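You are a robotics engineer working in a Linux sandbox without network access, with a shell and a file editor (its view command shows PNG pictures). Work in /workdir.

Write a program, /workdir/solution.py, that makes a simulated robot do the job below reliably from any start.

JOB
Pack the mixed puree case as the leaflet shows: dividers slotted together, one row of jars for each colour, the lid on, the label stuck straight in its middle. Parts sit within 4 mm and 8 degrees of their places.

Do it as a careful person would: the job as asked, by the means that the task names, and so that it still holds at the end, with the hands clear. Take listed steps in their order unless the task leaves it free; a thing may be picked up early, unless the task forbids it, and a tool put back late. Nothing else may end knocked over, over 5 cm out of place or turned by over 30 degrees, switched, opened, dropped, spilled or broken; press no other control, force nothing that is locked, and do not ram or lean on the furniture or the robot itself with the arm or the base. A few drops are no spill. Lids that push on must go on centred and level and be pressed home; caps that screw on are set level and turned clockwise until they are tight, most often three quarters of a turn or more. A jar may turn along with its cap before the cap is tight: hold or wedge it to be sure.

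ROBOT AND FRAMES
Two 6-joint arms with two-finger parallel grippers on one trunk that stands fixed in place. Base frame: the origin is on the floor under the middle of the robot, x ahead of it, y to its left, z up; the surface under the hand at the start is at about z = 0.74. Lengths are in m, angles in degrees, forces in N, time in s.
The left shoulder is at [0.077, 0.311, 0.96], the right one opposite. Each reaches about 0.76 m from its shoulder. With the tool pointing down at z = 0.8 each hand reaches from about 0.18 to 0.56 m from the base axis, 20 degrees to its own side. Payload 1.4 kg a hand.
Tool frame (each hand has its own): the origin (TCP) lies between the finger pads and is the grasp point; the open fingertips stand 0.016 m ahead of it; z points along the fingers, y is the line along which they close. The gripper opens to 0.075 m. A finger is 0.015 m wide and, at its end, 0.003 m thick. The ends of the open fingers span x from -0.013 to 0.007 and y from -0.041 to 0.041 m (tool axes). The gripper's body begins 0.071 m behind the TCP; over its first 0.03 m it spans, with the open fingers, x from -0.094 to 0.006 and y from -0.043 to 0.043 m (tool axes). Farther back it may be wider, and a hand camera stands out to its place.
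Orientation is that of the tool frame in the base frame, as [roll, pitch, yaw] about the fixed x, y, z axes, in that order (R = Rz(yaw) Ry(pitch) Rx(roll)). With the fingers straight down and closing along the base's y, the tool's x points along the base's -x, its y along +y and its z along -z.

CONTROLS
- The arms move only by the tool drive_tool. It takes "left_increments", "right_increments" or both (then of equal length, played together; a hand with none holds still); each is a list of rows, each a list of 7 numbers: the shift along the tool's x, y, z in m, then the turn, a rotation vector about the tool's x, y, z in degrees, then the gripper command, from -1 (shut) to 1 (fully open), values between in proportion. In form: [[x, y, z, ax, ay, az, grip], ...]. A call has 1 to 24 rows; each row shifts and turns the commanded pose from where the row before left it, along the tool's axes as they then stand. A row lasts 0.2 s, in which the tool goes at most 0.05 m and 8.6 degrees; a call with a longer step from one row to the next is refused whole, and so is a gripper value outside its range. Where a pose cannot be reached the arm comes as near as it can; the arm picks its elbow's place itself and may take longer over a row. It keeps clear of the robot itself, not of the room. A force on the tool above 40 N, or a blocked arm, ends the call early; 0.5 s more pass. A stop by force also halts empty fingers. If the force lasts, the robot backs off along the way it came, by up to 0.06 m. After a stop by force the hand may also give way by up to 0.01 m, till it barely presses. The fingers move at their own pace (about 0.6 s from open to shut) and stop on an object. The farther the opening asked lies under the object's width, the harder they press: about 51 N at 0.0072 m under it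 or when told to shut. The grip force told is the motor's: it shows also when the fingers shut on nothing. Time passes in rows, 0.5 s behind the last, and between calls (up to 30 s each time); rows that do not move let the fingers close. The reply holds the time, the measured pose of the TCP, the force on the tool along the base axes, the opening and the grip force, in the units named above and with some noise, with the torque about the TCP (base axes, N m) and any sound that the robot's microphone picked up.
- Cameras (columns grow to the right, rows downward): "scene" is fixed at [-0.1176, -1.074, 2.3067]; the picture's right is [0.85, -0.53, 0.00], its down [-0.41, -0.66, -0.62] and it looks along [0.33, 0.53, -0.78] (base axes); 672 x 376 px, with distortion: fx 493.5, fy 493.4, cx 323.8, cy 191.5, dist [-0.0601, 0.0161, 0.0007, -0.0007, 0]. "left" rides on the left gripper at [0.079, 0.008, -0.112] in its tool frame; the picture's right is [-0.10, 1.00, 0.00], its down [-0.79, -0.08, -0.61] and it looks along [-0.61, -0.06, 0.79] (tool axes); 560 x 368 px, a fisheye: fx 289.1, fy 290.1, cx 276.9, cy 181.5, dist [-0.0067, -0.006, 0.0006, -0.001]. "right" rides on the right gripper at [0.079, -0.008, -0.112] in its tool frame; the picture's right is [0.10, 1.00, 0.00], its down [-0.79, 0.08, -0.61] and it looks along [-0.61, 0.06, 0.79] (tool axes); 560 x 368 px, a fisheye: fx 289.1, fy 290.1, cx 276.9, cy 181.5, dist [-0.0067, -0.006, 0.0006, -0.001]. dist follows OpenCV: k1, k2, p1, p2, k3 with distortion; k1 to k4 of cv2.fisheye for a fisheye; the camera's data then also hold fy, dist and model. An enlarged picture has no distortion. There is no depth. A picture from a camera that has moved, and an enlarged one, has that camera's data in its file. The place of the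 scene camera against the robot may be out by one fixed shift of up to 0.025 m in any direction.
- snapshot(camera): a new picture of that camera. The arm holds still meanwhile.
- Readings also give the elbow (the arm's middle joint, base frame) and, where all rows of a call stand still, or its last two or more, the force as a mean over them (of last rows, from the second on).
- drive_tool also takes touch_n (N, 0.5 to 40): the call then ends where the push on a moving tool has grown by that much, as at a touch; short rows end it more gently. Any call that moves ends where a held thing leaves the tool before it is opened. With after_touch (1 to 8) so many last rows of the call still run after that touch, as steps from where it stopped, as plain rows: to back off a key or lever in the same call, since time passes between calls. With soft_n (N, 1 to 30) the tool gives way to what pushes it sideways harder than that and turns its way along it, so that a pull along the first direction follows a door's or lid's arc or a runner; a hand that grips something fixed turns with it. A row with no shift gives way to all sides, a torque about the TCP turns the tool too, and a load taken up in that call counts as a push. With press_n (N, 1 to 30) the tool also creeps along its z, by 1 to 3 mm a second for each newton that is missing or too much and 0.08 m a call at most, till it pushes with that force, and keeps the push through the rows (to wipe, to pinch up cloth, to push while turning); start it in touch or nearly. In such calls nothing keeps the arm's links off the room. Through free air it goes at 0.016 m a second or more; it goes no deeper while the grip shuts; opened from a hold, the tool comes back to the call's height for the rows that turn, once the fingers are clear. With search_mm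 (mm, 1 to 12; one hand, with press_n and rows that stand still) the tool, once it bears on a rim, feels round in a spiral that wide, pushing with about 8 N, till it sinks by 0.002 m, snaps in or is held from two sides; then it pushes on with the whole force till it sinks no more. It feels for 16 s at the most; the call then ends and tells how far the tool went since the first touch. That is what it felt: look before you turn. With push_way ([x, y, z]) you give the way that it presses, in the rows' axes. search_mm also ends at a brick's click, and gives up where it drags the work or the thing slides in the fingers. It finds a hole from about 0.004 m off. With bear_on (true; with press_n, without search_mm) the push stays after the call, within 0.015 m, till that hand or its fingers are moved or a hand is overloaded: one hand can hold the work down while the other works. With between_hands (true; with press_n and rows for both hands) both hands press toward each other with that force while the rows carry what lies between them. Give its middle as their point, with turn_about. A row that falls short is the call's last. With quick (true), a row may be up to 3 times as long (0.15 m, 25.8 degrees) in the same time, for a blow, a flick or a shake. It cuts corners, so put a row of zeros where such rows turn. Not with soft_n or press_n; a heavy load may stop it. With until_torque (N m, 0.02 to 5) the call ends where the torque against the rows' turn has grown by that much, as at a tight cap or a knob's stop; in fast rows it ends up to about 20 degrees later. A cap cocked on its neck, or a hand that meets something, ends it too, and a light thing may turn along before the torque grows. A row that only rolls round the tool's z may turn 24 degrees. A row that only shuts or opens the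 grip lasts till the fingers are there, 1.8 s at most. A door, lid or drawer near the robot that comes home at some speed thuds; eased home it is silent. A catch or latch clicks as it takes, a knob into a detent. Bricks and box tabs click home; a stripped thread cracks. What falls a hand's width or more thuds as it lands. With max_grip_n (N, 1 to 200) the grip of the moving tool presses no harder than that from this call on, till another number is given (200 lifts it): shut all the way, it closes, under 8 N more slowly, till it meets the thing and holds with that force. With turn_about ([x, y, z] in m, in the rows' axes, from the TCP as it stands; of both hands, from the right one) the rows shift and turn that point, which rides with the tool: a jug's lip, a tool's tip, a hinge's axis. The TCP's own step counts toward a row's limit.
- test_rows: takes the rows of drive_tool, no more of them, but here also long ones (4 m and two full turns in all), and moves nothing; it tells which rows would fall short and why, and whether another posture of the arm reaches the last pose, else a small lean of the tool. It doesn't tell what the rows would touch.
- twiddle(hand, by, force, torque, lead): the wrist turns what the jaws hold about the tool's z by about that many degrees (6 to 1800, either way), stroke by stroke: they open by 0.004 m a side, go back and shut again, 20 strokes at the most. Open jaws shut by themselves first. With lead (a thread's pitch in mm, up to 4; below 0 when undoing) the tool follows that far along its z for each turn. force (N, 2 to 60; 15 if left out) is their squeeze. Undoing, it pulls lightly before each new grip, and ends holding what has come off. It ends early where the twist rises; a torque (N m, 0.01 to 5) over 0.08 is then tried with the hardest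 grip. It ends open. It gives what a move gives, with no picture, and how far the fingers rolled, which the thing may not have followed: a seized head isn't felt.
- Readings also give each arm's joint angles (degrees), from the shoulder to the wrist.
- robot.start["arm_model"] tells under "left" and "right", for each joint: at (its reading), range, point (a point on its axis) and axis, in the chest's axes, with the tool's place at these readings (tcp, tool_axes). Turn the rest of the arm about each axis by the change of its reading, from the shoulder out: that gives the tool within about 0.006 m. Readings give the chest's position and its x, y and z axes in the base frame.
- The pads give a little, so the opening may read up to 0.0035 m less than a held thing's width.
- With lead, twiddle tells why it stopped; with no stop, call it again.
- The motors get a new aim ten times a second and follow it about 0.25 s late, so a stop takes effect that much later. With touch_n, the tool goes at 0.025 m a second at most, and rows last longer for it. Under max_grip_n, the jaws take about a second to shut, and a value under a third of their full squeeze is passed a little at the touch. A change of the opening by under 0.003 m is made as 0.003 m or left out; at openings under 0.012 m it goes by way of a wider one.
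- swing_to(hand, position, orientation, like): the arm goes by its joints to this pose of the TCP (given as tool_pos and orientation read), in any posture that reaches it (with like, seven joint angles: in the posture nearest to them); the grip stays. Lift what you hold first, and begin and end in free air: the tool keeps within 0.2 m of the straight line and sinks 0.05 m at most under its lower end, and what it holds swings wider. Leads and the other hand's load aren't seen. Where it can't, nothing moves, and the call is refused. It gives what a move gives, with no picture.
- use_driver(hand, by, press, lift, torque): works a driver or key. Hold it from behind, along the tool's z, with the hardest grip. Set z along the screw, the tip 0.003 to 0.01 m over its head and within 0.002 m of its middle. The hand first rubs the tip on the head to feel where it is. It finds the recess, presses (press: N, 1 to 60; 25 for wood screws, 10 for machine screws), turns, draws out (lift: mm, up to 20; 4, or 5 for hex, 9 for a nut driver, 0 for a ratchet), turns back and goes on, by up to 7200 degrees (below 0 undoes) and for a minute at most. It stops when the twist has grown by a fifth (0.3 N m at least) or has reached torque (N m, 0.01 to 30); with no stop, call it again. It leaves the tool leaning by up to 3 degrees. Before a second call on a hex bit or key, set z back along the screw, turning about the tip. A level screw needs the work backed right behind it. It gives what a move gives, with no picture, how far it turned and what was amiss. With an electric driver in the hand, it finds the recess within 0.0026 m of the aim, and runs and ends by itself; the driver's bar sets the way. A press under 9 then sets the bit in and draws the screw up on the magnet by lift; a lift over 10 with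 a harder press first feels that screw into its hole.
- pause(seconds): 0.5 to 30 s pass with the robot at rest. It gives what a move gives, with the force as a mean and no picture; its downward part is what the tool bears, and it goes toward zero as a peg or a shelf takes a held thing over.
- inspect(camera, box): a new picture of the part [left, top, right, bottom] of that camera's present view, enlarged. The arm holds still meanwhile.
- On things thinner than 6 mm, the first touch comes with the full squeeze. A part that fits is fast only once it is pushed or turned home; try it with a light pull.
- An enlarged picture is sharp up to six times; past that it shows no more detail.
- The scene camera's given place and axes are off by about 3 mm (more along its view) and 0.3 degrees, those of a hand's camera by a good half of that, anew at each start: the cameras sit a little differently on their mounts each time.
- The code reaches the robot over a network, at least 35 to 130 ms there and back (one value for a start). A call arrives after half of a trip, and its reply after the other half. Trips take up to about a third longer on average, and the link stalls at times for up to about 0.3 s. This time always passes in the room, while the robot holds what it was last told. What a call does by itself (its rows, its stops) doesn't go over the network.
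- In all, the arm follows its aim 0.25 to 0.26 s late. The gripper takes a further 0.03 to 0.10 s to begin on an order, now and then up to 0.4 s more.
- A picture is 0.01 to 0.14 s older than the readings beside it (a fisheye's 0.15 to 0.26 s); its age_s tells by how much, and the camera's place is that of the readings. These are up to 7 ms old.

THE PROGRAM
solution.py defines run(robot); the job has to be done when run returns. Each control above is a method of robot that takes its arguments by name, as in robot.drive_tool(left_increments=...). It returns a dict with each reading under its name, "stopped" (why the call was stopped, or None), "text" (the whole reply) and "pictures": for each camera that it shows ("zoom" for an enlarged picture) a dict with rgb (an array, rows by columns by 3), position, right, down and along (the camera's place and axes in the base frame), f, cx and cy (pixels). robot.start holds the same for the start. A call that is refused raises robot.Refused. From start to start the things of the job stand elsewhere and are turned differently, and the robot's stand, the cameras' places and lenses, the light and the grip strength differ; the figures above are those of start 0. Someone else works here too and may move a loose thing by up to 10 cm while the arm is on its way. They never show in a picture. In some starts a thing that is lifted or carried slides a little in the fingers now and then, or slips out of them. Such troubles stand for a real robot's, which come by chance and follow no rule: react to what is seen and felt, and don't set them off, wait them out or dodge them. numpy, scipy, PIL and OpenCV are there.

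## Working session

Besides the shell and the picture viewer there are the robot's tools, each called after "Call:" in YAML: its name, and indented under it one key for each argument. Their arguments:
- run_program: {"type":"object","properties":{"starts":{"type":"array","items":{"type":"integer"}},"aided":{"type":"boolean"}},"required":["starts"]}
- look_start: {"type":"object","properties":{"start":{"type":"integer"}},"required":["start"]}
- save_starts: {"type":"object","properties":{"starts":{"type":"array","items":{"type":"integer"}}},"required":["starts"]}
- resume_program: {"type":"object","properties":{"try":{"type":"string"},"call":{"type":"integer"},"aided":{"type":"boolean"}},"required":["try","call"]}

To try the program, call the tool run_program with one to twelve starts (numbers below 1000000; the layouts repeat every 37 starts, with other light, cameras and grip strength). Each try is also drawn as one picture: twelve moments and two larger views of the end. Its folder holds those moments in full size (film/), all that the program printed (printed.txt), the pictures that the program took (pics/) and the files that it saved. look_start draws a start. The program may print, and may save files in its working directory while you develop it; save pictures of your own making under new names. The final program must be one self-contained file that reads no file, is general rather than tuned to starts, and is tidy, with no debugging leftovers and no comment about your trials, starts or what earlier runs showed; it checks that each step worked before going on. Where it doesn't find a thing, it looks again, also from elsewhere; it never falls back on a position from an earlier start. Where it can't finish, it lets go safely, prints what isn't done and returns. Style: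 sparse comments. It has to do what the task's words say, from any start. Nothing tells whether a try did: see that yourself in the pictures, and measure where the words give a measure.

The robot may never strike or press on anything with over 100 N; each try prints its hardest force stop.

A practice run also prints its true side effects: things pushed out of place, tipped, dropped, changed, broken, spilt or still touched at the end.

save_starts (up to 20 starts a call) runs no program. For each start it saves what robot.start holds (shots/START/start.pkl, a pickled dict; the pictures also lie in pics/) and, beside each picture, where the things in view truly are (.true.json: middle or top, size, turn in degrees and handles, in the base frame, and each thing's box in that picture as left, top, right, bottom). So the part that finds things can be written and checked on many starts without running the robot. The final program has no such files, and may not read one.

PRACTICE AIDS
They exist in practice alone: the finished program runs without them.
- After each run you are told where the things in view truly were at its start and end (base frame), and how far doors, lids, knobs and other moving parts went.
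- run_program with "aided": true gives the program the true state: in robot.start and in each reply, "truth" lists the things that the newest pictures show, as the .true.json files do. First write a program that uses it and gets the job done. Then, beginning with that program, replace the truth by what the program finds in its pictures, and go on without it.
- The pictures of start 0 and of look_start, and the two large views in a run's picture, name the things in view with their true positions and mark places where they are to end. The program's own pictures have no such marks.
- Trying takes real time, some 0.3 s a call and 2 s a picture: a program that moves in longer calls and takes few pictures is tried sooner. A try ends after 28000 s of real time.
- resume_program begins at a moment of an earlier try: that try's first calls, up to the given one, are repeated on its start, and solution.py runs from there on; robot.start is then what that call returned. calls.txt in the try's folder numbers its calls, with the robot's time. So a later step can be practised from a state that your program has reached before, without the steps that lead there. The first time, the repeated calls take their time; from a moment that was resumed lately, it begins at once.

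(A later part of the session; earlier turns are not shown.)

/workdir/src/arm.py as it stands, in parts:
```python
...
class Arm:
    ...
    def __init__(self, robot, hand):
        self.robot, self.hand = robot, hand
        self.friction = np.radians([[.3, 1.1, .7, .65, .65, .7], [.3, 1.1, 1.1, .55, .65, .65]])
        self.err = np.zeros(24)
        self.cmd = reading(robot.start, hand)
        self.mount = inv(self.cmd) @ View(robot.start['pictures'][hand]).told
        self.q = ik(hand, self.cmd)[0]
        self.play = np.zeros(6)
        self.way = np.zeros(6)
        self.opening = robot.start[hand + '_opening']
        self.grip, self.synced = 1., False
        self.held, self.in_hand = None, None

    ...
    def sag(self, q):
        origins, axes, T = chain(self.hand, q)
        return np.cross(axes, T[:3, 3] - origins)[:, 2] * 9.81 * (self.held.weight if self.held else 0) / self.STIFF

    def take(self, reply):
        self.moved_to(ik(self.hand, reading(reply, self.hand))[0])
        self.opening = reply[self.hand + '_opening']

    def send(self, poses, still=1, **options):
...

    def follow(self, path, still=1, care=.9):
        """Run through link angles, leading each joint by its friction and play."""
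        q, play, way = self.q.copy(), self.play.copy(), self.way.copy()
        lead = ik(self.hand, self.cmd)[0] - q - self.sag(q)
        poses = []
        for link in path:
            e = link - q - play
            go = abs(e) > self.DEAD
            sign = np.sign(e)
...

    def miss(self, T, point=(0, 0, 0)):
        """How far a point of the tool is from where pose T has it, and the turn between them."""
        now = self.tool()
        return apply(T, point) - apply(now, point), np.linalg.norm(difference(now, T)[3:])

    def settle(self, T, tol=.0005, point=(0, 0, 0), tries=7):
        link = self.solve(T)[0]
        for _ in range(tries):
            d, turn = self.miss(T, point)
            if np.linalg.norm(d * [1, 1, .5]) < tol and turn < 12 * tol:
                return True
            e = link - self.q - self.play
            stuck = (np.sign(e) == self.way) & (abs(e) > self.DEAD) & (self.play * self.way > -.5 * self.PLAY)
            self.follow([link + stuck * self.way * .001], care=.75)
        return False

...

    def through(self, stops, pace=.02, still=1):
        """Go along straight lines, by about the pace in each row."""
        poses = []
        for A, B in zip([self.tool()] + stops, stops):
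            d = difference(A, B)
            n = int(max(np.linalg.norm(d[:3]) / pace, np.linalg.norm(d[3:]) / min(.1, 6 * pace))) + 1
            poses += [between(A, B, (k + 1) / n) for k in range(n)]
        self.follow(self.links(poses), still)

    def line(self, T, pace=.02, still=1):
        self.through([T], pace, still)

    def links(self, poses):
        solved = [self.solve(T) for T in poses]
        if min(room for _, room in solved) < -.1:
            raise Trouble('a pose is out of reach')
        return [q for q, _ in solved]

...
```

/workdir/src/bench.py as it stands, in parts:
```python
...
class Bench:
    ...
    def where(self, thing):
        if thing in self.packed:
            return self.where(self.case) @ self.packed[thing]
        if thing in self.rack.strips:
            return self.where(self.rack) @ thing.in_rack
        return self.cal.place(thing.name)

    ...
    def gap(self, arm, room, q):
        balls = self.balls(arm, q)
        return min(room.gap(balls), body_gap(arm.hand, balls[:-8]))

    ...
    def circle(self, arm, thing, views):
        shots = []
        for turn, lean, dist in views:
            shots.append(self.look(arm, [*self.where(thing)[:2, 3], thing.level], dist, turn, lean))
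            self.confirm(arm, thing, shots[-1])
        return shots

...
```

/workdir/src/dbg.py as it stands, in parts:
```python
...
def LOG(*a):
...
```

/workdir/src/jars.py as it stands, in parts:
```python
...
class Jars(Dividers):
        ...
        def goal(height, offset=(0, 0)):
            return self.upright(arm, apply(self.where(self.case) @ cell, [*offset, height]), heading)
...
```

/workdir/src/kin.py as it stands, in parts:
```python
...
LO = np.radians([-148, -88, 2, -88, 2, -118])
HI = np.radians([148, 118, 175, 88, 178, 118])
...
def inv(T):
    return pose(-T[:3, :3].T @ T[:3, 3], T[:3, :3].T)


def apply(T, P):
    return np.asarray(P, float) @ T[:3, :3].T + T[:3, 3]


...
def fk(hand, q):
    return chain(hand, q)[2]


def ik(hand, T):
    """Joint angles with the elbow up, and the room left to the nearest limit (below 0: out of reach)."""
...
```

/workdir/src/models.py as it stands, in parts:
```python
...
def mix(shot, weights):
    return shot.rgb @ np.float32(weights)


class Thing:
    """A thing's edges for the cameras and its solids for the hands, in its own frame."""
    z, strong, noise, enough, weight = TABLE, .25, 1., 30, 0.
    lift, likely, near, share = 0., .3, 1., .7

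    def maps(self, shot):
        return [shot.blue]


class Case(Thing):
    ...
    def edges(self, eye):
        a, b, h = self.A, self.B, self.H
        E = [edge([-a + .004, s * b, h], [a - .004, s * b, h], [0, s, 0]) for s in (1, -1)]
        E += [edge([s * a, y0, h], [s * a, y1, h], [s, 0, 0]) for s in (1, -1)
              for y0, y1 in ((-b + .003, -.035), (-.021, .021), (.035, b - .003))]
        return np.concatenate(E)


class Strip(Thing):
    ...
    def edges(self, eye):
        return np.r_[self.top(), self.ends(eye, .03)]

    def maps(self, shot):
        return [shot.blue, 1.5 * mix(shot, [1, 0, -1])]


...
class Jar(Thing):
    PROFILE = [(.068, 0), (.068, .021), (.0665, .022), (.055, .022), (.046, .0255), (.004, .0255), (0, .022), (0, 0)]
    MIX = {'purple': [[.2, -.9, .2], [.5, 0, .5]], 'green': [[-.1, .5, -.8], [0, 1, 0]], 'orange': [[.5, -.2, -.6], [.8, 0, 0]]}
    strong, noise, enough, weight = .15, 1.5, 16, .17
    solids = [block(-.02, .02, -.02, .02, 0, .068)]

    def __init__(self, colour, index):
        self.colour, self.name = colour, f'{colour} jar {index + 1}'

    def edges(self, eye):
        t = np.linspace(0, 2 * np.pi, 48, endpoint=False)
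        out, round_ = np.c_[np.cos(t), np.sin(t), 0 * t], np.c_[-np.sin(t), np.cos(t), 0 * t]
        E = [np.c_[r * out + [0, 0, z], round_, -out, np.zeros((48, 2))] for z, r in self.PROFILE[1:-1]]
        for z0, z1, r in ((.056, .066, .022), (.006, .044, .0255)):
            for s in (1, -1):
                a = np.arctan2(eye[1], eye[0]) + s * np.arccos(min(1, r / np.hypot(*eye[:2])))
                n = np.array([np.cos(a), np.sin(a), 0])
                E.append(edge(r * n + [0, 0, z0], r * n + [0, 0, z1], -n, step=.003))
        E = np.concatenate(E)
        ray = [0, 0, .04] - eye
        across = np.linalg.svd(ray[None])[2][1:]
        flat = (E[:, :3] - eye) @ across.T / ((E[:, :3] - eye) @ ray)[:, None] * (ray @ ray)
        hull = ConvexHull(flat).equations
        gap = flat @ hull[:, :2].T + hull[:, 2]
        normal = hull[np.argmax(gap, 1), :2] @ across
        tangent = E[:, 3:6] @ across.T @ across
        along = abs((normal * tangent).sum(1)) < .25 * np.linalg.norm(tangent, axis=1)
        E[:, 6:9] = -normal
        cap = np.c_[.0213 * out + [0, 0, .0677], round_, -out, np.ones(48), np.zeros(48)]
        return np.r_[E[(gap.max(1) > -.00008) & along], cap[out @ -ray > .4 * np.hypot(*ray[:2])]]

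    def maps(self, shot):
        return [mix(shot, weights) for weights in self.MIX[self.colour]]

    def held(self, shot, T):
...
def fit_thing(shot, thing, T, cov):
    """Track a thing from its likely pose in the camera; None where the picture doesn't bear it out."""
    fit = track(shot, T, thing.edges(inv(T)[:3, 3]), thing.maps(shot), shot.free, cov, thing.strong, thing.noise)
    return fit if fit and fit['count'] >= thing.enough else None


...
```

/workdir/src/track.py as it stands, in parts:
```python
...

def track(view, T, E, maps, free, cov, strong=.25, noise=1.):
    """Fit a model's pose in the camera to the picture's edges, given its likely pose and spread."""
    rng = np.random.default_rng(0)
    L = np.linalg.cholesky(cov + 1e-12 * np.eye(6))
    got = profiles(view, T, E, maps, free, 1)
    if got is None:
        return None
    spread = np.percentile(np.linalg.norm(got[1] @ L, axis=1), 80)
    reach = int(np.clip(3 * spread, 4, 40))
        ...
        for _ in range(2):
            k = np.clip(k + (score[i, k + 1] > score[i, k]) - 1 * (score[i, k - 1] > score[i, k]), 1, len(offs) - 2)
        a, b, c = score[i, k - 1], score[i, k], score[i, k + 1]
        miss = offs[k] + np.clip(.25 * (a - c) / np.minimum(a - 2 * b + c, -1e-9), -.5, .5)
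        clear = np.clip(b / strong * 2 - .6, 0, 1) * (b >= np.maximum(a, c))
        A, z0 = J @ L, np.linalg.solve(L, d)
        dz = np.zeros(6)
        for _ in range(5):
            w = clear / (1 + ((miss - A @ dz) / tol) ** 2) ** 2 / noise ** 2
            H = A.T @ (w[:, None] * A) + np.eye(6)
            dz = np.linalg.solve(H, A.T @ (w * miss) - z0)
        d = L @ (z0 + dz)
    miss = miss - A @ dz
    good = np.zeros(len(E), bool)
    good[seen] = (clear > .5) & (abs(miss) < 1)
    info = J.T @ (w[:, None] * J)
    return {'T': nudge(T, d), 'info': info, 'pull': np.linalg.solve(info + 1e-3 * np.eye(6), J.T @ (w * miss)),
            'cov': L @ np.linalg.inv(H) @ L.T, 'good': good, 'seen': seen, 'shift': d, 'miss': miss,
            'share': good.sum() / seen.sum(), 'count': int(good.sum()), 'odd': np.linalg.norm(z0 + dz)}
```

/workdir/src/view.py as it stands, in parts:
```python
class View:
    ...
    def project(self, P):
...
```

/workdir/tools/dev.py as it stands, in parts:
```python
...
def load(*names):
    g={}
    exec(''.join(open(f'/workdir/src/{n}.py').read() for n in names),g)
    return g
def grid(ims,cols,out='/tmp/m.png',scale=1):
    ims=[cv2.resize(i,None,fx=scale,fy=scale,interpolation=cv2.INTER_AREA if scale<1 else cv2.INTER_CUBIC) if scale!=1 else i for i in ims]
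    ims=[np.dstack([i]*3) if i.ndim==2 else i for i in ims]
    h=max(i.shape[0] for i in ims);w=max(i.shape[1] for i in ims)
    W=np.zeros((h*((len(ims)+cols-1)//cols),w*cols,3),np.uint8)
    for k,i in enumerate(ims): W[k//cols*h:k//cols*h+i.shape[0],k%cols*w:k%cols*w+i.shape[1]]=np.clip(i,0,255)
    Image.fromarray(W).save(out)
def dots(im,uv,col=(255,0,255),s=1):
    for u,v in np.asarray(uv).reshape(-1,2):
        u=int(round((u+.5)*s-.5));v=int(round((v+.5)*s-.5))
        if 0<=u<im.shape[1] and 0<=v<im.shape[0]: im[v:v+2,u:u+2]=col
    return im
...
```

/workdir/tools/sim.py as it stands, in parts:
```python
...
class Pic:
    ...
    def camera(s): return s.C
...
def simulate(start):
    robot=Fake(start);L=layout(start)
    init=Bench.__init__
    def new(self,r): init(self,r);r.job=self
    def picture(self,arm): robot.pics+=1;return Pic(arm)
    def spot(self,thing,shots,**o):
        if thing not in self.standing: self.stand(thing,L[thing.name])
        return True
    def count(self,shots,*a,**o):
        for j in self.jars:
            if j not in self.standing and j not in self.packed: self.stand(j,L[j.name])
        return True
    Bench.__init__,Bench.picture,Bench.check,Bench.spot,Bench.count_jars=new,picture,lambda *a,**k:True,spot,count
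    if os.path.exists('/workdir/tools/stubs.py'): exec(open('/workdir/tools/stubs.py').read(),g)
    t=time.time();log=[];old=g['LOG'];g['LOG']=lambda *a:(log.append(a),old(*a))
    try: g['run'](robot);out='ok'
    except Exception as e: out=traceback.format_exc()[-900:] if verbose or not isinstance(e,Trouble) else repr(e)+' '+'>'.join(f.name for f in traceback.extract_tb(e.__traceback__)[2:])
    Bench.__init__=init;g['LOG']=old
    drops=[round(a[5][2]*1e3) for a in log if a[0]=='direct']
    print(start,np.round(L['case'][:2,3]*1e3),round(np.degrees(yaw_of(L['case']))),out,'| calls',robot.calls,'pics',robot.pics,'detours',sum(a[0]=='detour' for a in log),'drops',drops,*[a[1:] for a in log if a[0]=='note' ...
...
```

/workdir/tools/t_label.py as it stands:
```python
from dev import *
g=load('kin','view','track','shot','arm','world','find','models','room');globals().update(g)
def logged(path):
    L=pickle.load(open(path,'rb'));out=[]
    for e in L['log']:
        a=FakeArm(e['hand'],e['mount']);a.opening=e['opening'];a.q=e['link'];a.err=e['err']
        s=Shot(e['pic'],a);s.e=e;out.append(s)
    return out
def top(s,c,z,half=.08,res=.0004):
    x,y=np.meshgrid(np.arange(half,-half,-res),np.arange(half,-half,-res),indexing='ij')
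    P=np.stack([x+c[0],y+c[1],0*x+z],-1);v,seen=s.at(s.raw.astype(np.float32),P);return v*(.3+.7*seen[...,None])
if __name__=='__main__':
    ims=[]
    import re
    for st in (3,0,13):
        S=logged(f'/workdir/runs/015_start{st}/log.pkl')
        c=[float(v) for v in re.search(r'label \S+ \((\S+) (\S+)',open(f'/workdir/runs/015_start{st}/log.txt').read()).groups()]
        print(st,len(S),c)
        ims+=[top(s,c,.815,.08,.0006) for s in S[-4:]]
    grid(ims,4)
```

Call:
run_program:
  starts: [16]
  aided: true

```text
start 16: the program ran to its end; ended at 291 s after 287 calls; force stops 0; side effects: none; picture: runs/028_start16/film.png
truly, at the start (base frame, m): puree case middle [0.499, -0.128, 0.777], turned -86.0 degrees; long divider strip middle [0.339, -0.388, 0.772], turned -92.0 degrees; long divider strip middle [0.369, -0.389, 0.772], turned -92.0 degrees; short divider strip middle [0.399, -0.39, 0.773], turned -92.0 degrees; short divider strip middle [0.429, -0.391, 0.773], turned -92.0 degrees; short divider strip middle [0.459, -0.392, 0.773], turned -92.0 degrees; puree jar middle [0.552, 0.279, 0.774], turned -173.0 degrees; puree jar middle [0.65, 0.036, 0.774], turned 43.0 degrees; puree jar middle [0.35, 0.153, 0.774], turned 67.0 degrees; puree jar middle [0.35, -0.061, 0.774], turned 29.0 degrees; puree jar middle [0.452, 0.412, 0.774], turned -61.0 degrees; puree jar middle [0.556, 0.149, 0.774], turned 161.0 degrees; puree jar middle [0.391, 0.254, 0.774], turned 145.0 degrees; puree jar middle [0.659, -0.096, 0.774], turned 154.0 degrees; puree jar middle [0.58, 0.418, 0.774], turned 10.0 degrees; puree jar middle [0.432, 0.1, 0.774], turned -78.0 degrees
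truly, at the end (base frame, m): puree case middle [0.499, -0.128, 0.777], turned -86.0 degrees; long divider strip middle [0.339, -0.388, 0.772], turned -92.0 degrees; long divider strip middle [0.369, -0.389, 0.772], turned -92.0 degrees; short divider strip middle [0.399, -0.39, 0.773], turned -92.0 degrees; short divider strip middle [0.429, -0.391, 0.773], turned -92.0 degrees; short divider strip middle [0.459, -0.392, 0.773], turned -92.0 degrees; puree jar middle [0.552, 0.279, 0.774], turned -173.0 degrees; puree jar middle [0.65, 0.036, 0.774], turned 43.0 degrees; puree jar middle [0.35, 0.153, 0.774], turned 67.0 degrees; puree jar middle [0.35, -0.061, 0.774], turned 29.0 degrees; puree jar middle [0.452, 0.412, 0.774], turned -61.0 degrees; puree jar middle [0.556, 0.149, 0.774], turned 161.0 degrees; puree jar middle [0.391, 0.254, 0.774], turned 145.0 degrees; puree jar middle [0.659, -0.096, 0.774], turned 154.0 degrees; puree jar middle [0.58, 0.418, 0.774], turned 10.0 degrees; puree jar middle [0.432, 0.1, 0.774], turned -78.0 degrees
```

```bash
cd /workdir && cat > /tmp/p.py <<'E'
import pickle,numpy as np,cv2
d=pickle.load(open('runs/028_start16/data.pkl','rb'))
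print(d[5][2:])
c=np.degrees([x[0] for x in d]);q=np.degrees([x[1] for x in d]);n=len(d)//2
im=np.full((6*150,1000,3),255,np.uint8)
for j in range(6):
    y0=150*j+75
    cv2.line(im,(0,y0),(1000,y0),(200,200,200))
    for v in (-1,1): cv2.line(im,(0,y0-int(v*40)),(1000,y0-int(v*40)),(230,230,230))
    for a,col,s in ((c[:,j],(200,200,0),20),(q[:,j],(0,160,0),20),(c[:,j]-q[:,j],(0,0,255),40)):
        p=np.c_[np.arange(len(a))*3.5,y0-a*s].astype(np.int32);cv2.polylines(im,[p],False,col)
cv2.imwrite('/tmp/m.png',im)
E
python3 /tmp/p.py
```

```text
(10.2, [23.2, 34.4, 0.0, 82.8, 43.4, 90.0, -0.4], [0.4764, -0.1219, 0.878], [-179.8, 19.4, -156.3])
```

View /tmp/m.png

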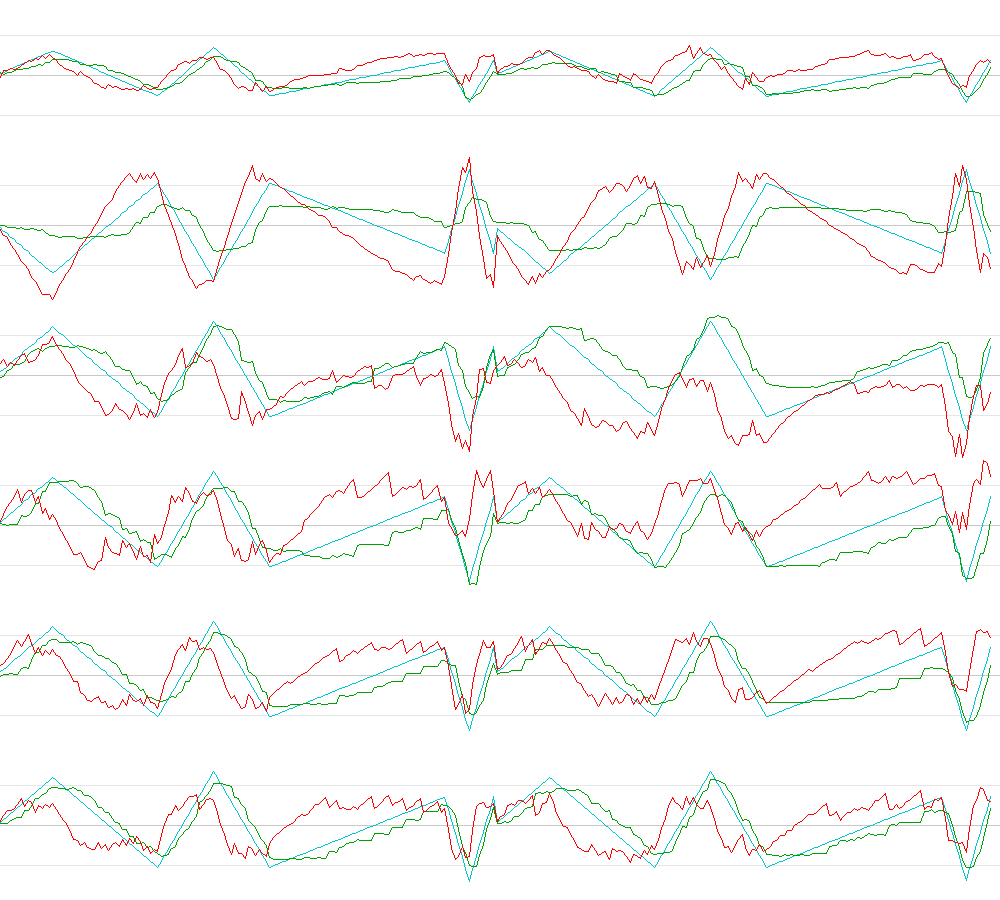

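```bash
cd /workdir
python3 - <<'E'
p='/workdir/src/arm.py';s=open(p).read()
s=s.replace("""        self.friction = np.radians([[.3, 1.1, .7, .65, .65, .7], [.3, 1.1, 1.1, .55, .65, .65]])
""","""        self.friction = np.radians([.35, 1.1, .65, .62, .62, .6])
        self.bias = np.radians([0, 0, -.4, .2, 0, 0])
""")
a=s.index("    def follow(");b=s.index("    def miss(")
s=s[:a]+'''    def follow(self, path, still=1):
        """Run through link angles, leading each joint by its friction and play."""
        q, play, way = self.q.copy(), self.play.copy(), self.way.copy()
        lead = ik(self.hand, self.cmd)[0] - q - self.sag(q)
        poses = []
        for link in path:
            e = link - q - play
            go = abs(e) > self.DEAD
            sign = np.sign(e)
            lead = np.where(go, self.bias + sign * self.friction, lead)
            if not poses and len(path) > 1 and (go & (sign != way)).any():
                poses.append(fk(self.hand, q + lead + self.sag(q)))
            play = np.where(go, -sign * self.PLAY, play)
            q = np.where(go, link - play, q)
            way = np.where(go, sign, way)
            poses.append(fk(self.hand, np.clip(q + lead + self.sag(q), LO + .005, HI - .005)))
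        far = abs(q - self.q).max() > .08
        reply = self.send(poses, still)
        if len(path) > 1:
            self.q, self.play = q, play
        self.take(reply)
        self.way = way
        short = (q - self.q) * go
        if abs(short).max() > .1:
            self.synced = False
        short = np.clip(short, -.012, .012) * .6 if far else np.clip(short, -.006, .006) * .3
        self.bias += short
        self.friction = np.clip(self.friction + .2 * short * way, .003, .028)

'''+s[b:]
a=s.index("    def settle(");b=s.index("    def through(")
s=s[:a]+'''    def settle(self, T, tol=.001, point=(0, 0, 0), tries=6):
        for _ in range(tries):
            d, turn = self.miss(T, point)
            if np.linalg.norm(d * [1, 1, .5]) < tol and turn < 10 * tol:
                return True
            self.follow(self.links([T]))
        return False

    def sink(self, goal, start, end, point, step=.003):
        """Go down along goal(height) in small, corrected steps; gives the height where the hand stays."""
        height, idle, waits = start, 0, 0
        d = self.miss(goal(height), point)[0]
        while idle < 3 and height - d[2] > end + .001:
            last = height - d[2]
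            waits = waits + 1 if np.hypot(*d[:2]) > .0015 and waits < 2 and d[2] > -.003 else 0
            if not waits:
                height = max(height - step, last - .007, end - .002)
            self.follow(self.links([goal(height)]))
            d = self.miss(goal(height), point)[0]
            idle = idle + 1 if height - d[2] > last - .001 and d[2] < -.002 else 0
            LOG('sink', '%.1f' % ((height - d[2]) * 1e3), d * 1e3)
        return height - d[2]

'''+s[b:]
open(p,'w').write(s)
E
cat > /tmp/v.py <<'E'
import sys;sys.path.insert(0,'/workdir/tools')
from t_label import *
ims=[]
for st,k,n in ((0,48,'purple jar 2'),(16,56,'purple jar 2'),(16,54,'purple jar 4')):
    S=logged(f'/workdir/runs/027_start{st}/log.pkl');s=S[k];im=s.raw.copy()
    T=inv(s.camera())@s.e['things'][n] if n in s.e['things'] else inv(s.mount)@s.e['in_hand']
    J=Jar('purple',0);E=J.edges(inv(T)[:3,3]);dots(im,s.project(apply(T,E[:,:3])),(255,255,0));ims.append(im)
grid(ims,2)
E
python3 /tmp/v.py
```

```text
(no output)
```

View /tmp/m.png

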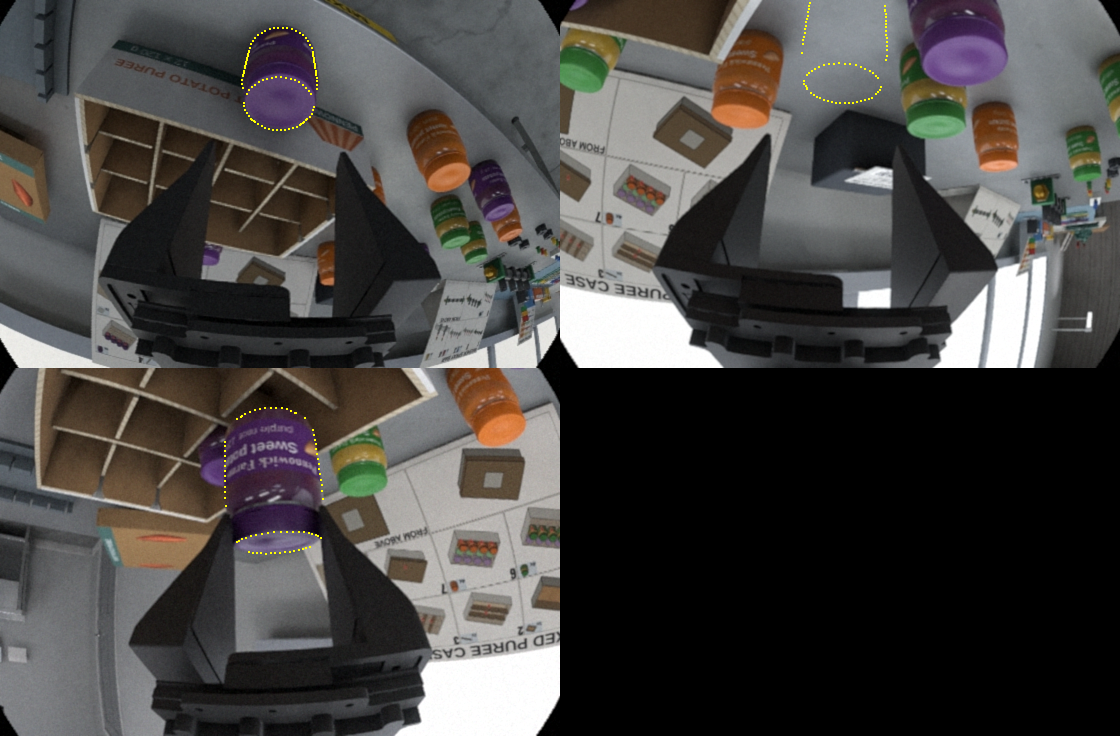

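```bash
cd /workdir && cat > /tmp/v.py <<'E'
import sys;sys.path.insert(0,'/workdir/tools')
from t_label import *
ims=[]
for st,k,n in ((0,48,'purple jar 2'),(16,54,'purple jar 4')):
    S=logged(f'/workdir/runs/027_start{st}/log.pkl');s=S[k];im=s.raw.copy()
    T=inv(s.camera())@s.e['things'][n] if n in s.e['things'] else inv(s.mount)@s.e['in_hand']
    J=Jar('purple',0);E=J.edges(inv(T)[:3,3])
    f=fit_thing(s,J,T,np.diag([3,3,1,10,10,1])**2*1e-6)
    uv=s.project(apply(f['T'],E[:,:3]));c=uv.mean(0).astype(int)
    big=cv2.resize(np.clip(im*1.8,0,255).astype(np.uint8),None,fx=3,fy=3,interpolation=cv2.INTER_CUBIC)
    dots(big,uv[f['good']],(0,255,0),3);dots(big,uv[~f['good']],(255,0,0),3)
    ims.append(big[3*(c[1]-75):3*(c[1]+80),3*(c[0]-60):3*(c[0]+60)])
    m=J.maps(s)[0];ims.append(cv2.resize(m,None,fx=3,fy=3)[3*(c[1]-75):3*(c[1]+80),3*(c[0]-60):3*(c[0]+60)]*300+150)
    print(f['count'],f['miss'].round(1))
S=logged('/workdir/runs/027_start16/log.pkl')
for k in (19,47,48,51,52,55,56):
  e=S[k].e;print(k,e['things']['purple jar 2'][:2,3],[t['centre'][:2] for t in e['truth'] if 'jar' in t['name'] and np.linalg.norm(t['centre'][:2]-e['things']['purple jar 2'][:2,3])<.09])
grid(ims,4,scale=.8)
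E
python3 /tmp/v.py
```

```text
47 [-0.3  0.1  0.4 -0.1  0.1  0.3 -0.1 -0.2 -0.7  0.1  0.3  0.6  0.2 -0.1 -0.7 -1.3  0.4  0.7  0.5  0.3 -2.  -1.7 -1.3 -2.  -3.   1.8  0.7  0.7  0.4 -0.1  0.2  0.4  0.2  0.5  0.5  0.7  1.4 -0.2  0.4
  0.9  1.2  1.4  2.   1.9  2.   2.3  2.3  2.3  2.3  2.1  2.1  1.8  1.6  1.3  1.   0.5  0.1 -0.6 -1.4 -1.5 -2.3  0.8 -0.1 -0.8 -1.1 -0.8  2.1  1.1  1.   0.8  0.7 -0.3 -0.3 -0.3 -0.1 -0.  -0.3 -0.7
 -0.8 -0.5  0.8  0.3  0.1 -0.2 -0.3  0.  -0.1  0.   0.2  0.2  0.  -0.1  0.   0.1 -0.1 -0.1 -0.2 -0.3 -0.4 -0.5 -0.7]
19 [-0.5  1.8  1.6  1.3  1.4  1.2  1.7  1.6  1.3  1.1 -1.7 -1.1 -0.9 -0.6  0.7  1.6  0.2  3.   3.   2.9  1.5  1.2  2.4  1.6  1.8 -2.2 -1.7  2.9 -1.3  2.2  1.4 -0.5  1.7  1.7 -0.  -3.1  2.8  0.9 -2.
  2.9  1.4 -0.8 -0.7 -0.6 -0.6  0.5  2.   0.3 -3.  -3.   3.   0.1 -0.  -0.3  0.  -0.1  0.1  2.5  0.1  0.1  0.3  0.1 -0.3 -0.3 -0.3 -0.8  0.1  0.4  0.   0.1  0.2]
19 [0.563 0.062] [[0.556, 0.149]]
47 [0.563 0.062] [[0.556, 0.149]]
48 [0.563 0.062] [[0.556, 0.149]]
51 [0.563 0.062] [[0.556, 0.149]]
52 [0.563 0.062] [[0.556, 0.149]]
55 [0.563 0.062] [[0.556, 0.149]]
56 [0.563 0.062] [[0.556, 0.149]]
```

View /tmp/m.png

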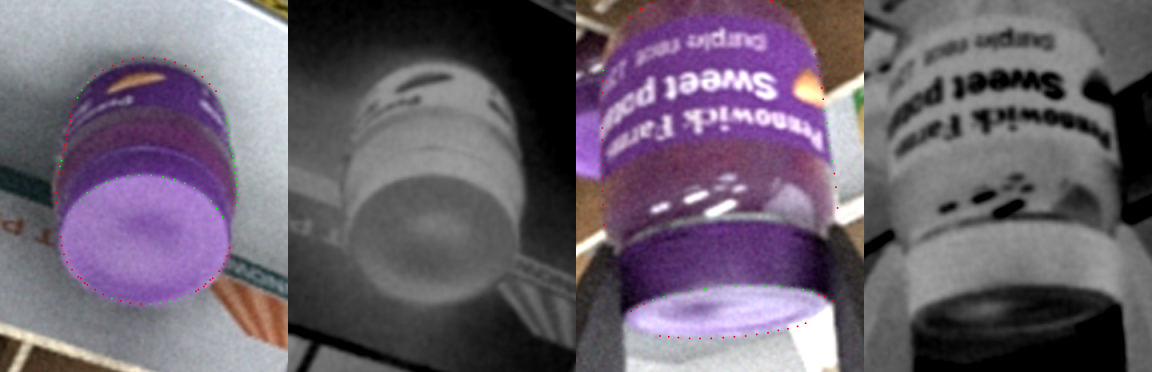

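```bash
cd /workdir && cat > /tmp/v.py <<'E'
import sys;sys.path.insert(0,'/workdir/tools')
from t_label import *
S=logged('/workdir/runs/027_start16/log.pkl');ims=[]
e=S[56].e
print({k:v[:2,3] for k,v in e['things'].items() if 'purple' in k}, {k:v[:2,3] for k,v in S[30].e['things'].items() if 'purple' in k})
for k in (11,12,47,51,55,56):
    s=S[k];s.arm.err=[x.e['err'] for x in S if x.hand==s.hand][-1]
    im=top(s,[.54,.08],.808,.13,.001);cv2.circle(im,(130+18,130-23),22,(255,255,0));ims.append(im)
grid(ims,6,scale=.75)
E
python3 /tmp/v.py
```

```text
{'purple jar 2': array([0.563, 0.062]), 'purple jar 3': array([0.345, 0.377]), 'purple jar 1': array([ 0.554, -0.152]), 'purple jar 4': array([ 0.551, -0.095])} {'purple jar 1': array([0.429, 0.099]), 'purple jar 2': array([0.563, 0.062]), 'purple jar 3': array([0.345, 0.377]), 'purple jar 4': array([0.575, 0.418])}
```

View /tmp/m.png

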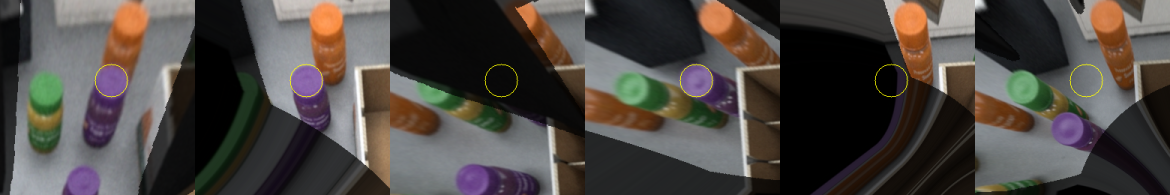

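```bash
cd /workdir && python3 - <<'E'
p='/workdir/src/track.py';s=open(p).read()
s=s.replace("def track(view, T, E, maps, free, cov, strong=.25, noise=1.):","def track(view, T, E, maps, free, cov, strong=.25, noise=1., slack=1.):")
s=s.replace("((miss - A @ dz) / tol) ** 2)","((miss - A @ dz) / tol / slack) ** 2)")
s=s.replace("(abs(miss) < 1)","(abs(miss) < slack)")
open(p,'w').write(s)
p='/workdir/src/models.py';s=open(p).read()
s=s.replace("lift, likely, near, share = 0., .3, 1., .7","lift, likely, near, share, slack = 0., .3, 1., .7, 1.")
s=s.replace("cov, thing.strong, thing.noise)","cov, thing.strong, thing.noise, thing.slack)")
s=s.replace("""    MIX = {'purple': [[.2, -.9, .2], [.5, 0, .5]], 'green': [[-.1, .5, -.8], [0, 1, 0]], 'orange': [[.5, -.2, -.6], [.8, 0, 0]]}
    strong, noise, enough, weight = .15, 1.5, 16, .17
""","""    HUES = {'purple': (.6, -1), 'green': (-1, .4), 'orange': (1, .1)}
    strong, noise, slack, enough, weight = .15, 1.5, 1.5, 16, .17
""")
s=s.replace("((.056, .066, .022), (.006, .044, .0255))","((.056, .066, .022), (.006, .036, .0255))")
s=s.replace("        return np.r_[E[(gap.max(1) > -.00008) & along], cap","        opaque = abs(E[:, 2] - .046) > .008\n        return np.r_[E[(gap.max(1) > -.00008) & along & opaque], cap")
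s=s.replace("""        return [mix(shot, weights) for weights in self.MIX[self.colour]]
""","""        a, b = self.HUES[self.colour]
        return [np.clip(a * shot.rg + b * shot.gb, 0, 1.1), np.log(shot.rgb.mean(2) + .08)]
""")
open(p,'w').write(s)
E
sed -i 's/Jar\.MIX/Jar.HUES/g' src/*.py tools/*.py
cat > tools/t_jar2.py <<'E'
from t_label import *
ims=[];stat={}
for path in sys.argv[1:]:
  S=logged(path)
  for k,s in enumerate(S):
    items=[(n,inv(s.camera())@T,0) for n,T in s.e['things'].items() if 'jar' in n and T[2,3]<.741]
    if 'jar' in s.e['held'].get(s.hand,[''])[0]: items.append((s.e['held'][s.hand][0],inv(s.mount)@s.e['in_hand'],1))
    for n,T,held in items:
        J=Jar(n.split()[0],0);d=np.linalg.norm(T[:3,3])
        if d>.4 or T[2,3]/d<.7: continue
        E=J.edges(inv(T)[:3,3]);f=fit_thing(s,J,T,np.diag([3,3,1.5,10,10,1])**2*1e-6)
        if not f: continue
        stat.setdefault((J.colour,d<.25,held),[]).append(f['share'])
        if d<.22:
            uv=s.project(apply(f['T'],E[:,:3]));c=uv.mean(0).astype(int)
            big=cv2.resize(np.clip(s.raw*1.3,0,255).astype(np.uint8),None,fx=2,fy=2,interpolation=cv2.INTER_CUBIC)
            dots(big,uv[f['good']],(255,255,0),2);dots(big,uv[f['seen']&~f['good']],(255,0,0),2)
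            big=np.pad(big,((200,200),(200,200),(0,0)));ims.append(big[2*c[1]+50:2*c[1]+350,2*c[0]+80:2*c[0]+320]);print(k,n,held,'%.2f'%f['share'],f['shift'][:3]*1e3)
for k,v in sorted(stat.items()): print(k,len(v),np.percentile(v,[10,50,90]))
grid(ims[:10],5)
E
cd tools; python3 t_jar2.py ../runs/027_start0/log.pkl ../runs/027_start16/log.pkl
```

```text
49 orange jar 1 0 0.94 [ 1.011 -2.61   0.064]
49 purple jar 1 1 0.80 [ 2.009 -2.809 -0.939]
50 purple jar 1 1 0.83 [ 0.217  0.048 -0.324]
52 purple jar 4 0 0.93 [-2.111 -1.981 -0.691]
53 purple jar 4 1 0.91 [ 0.128  0.327 -1.047]
54 purple jar 4 1 0.81 [ 0.444  0.246 -0.519]
('green', np.False_, 0) 26 [0.516 0.633 0.73 ]
('orange', np.False_, 0) 35 [0.54  0.657 0.912]
('orange', np.True_, 0) 2 [0.854 0.892 0.931]
('purple', np.False_, 0) 31 [0.48  0.653 0.813]
('purple', np.True_, 0) 3 [0.757 0.764 0.894]
('purple', np.True_, 1) 4 [0.806 0.822 0.884]
```

View /tmp/m.png

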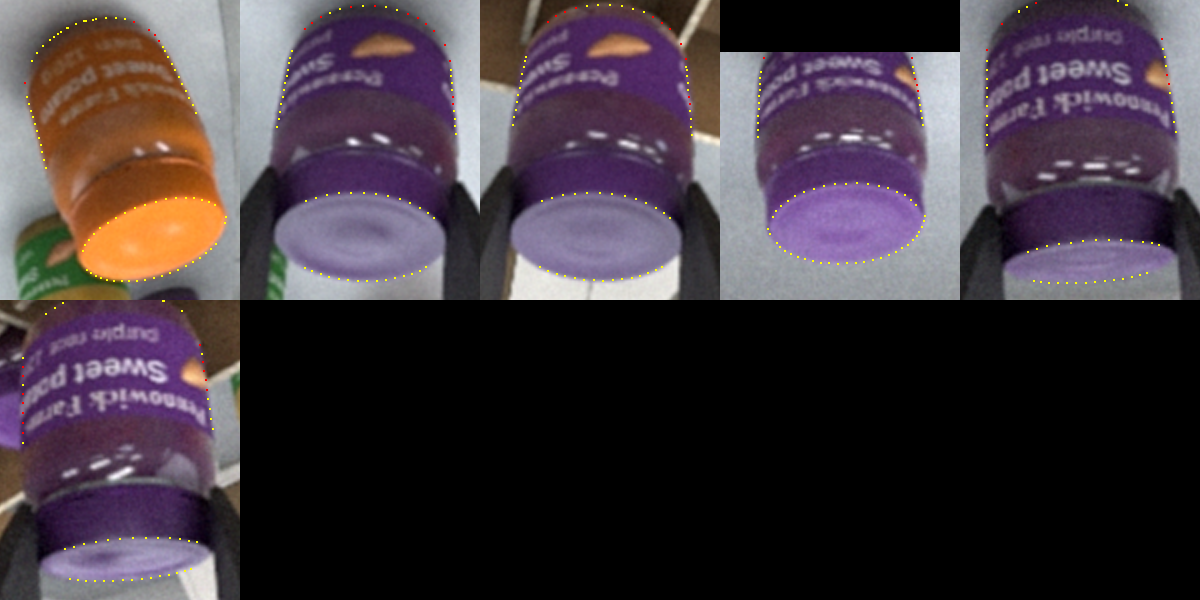

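```bash
cd /workdir/tools && sed -e 's/if d<.22:/if .25<d<.36 and k%3==0:/' -e 's/fx=2,fy=2/fx=4,fy=4/; s/,2);dots/,4);dots/; s/(255,0,0),2)/(255,0,0),4)/; s/big\[2\*c\[1\]+50:2\*c\[1\]+350,2\*c\[0\]+80:2\*c\[0\]+320\]/big[4*c[1]+50:4*c[1]+350,4*c[0]+80:4*c[0]+320]/' t_jar2.py > /tmp/v.py && PYTHONPATH=. python3 /tmp/v.py ../runs/027_start16/log.pkl | head -10
```

```text
Traceback (most recent call last):
  File "/tmp/v.py", line 1, in <module>
    from t_label import *
  File "/workdir/tools/t_label.py", line 1, in <module>
    from dev import *
  File "/workdir/tools/dev.py", line 2, in <module>
    import numpy as np,cv2
ModuleNotFoundError: No module named 'cv2'
```

View /tmp/m.png

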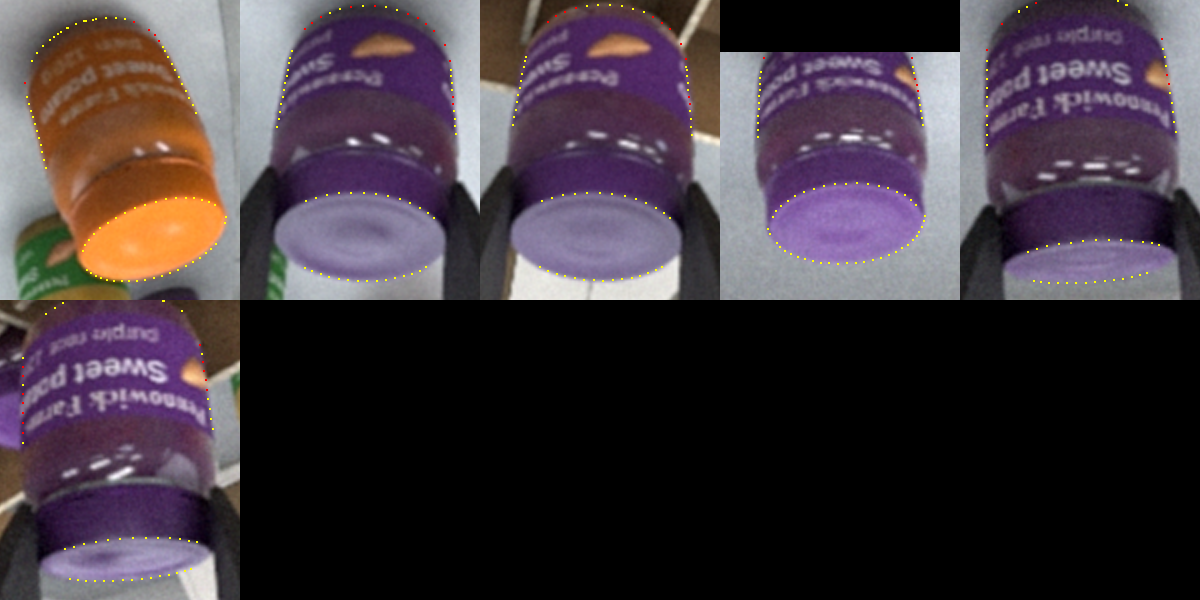

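```bash
cd /workdir/tools && cp /tmp/v.py t_tmp.py && python3 t_tmp.py ../runs/027_start16/log.pkl | head -10
```

```text
21 green jar 4 0 0.74 [-0.281  1.637  0.752]
21 orange jar 3 0 0.65 [-0.121  2.085  1.069]
27 green jar 4 0 0.66 [-0.593  2.439  0.795]
27 orange jar 3 0 0.92 [-0.49   1.796  0.879]
39 purple jar 2 0 0.61 [0.035 0.606 0.772]
45 purple jar 2 0 0.77 [1.715 0.92  0.619]
48 purple jar 2 0 0.81 [1.71  0.498 0.49 ]
48 green jar 2 0 0.66 [1.393 0.297 0.47 ]
48 green jar 3 0 0.80 [5.877 4.417 2.062]
48 orange jar 2 0 0.68 [2.269 0.72  0.465]
```

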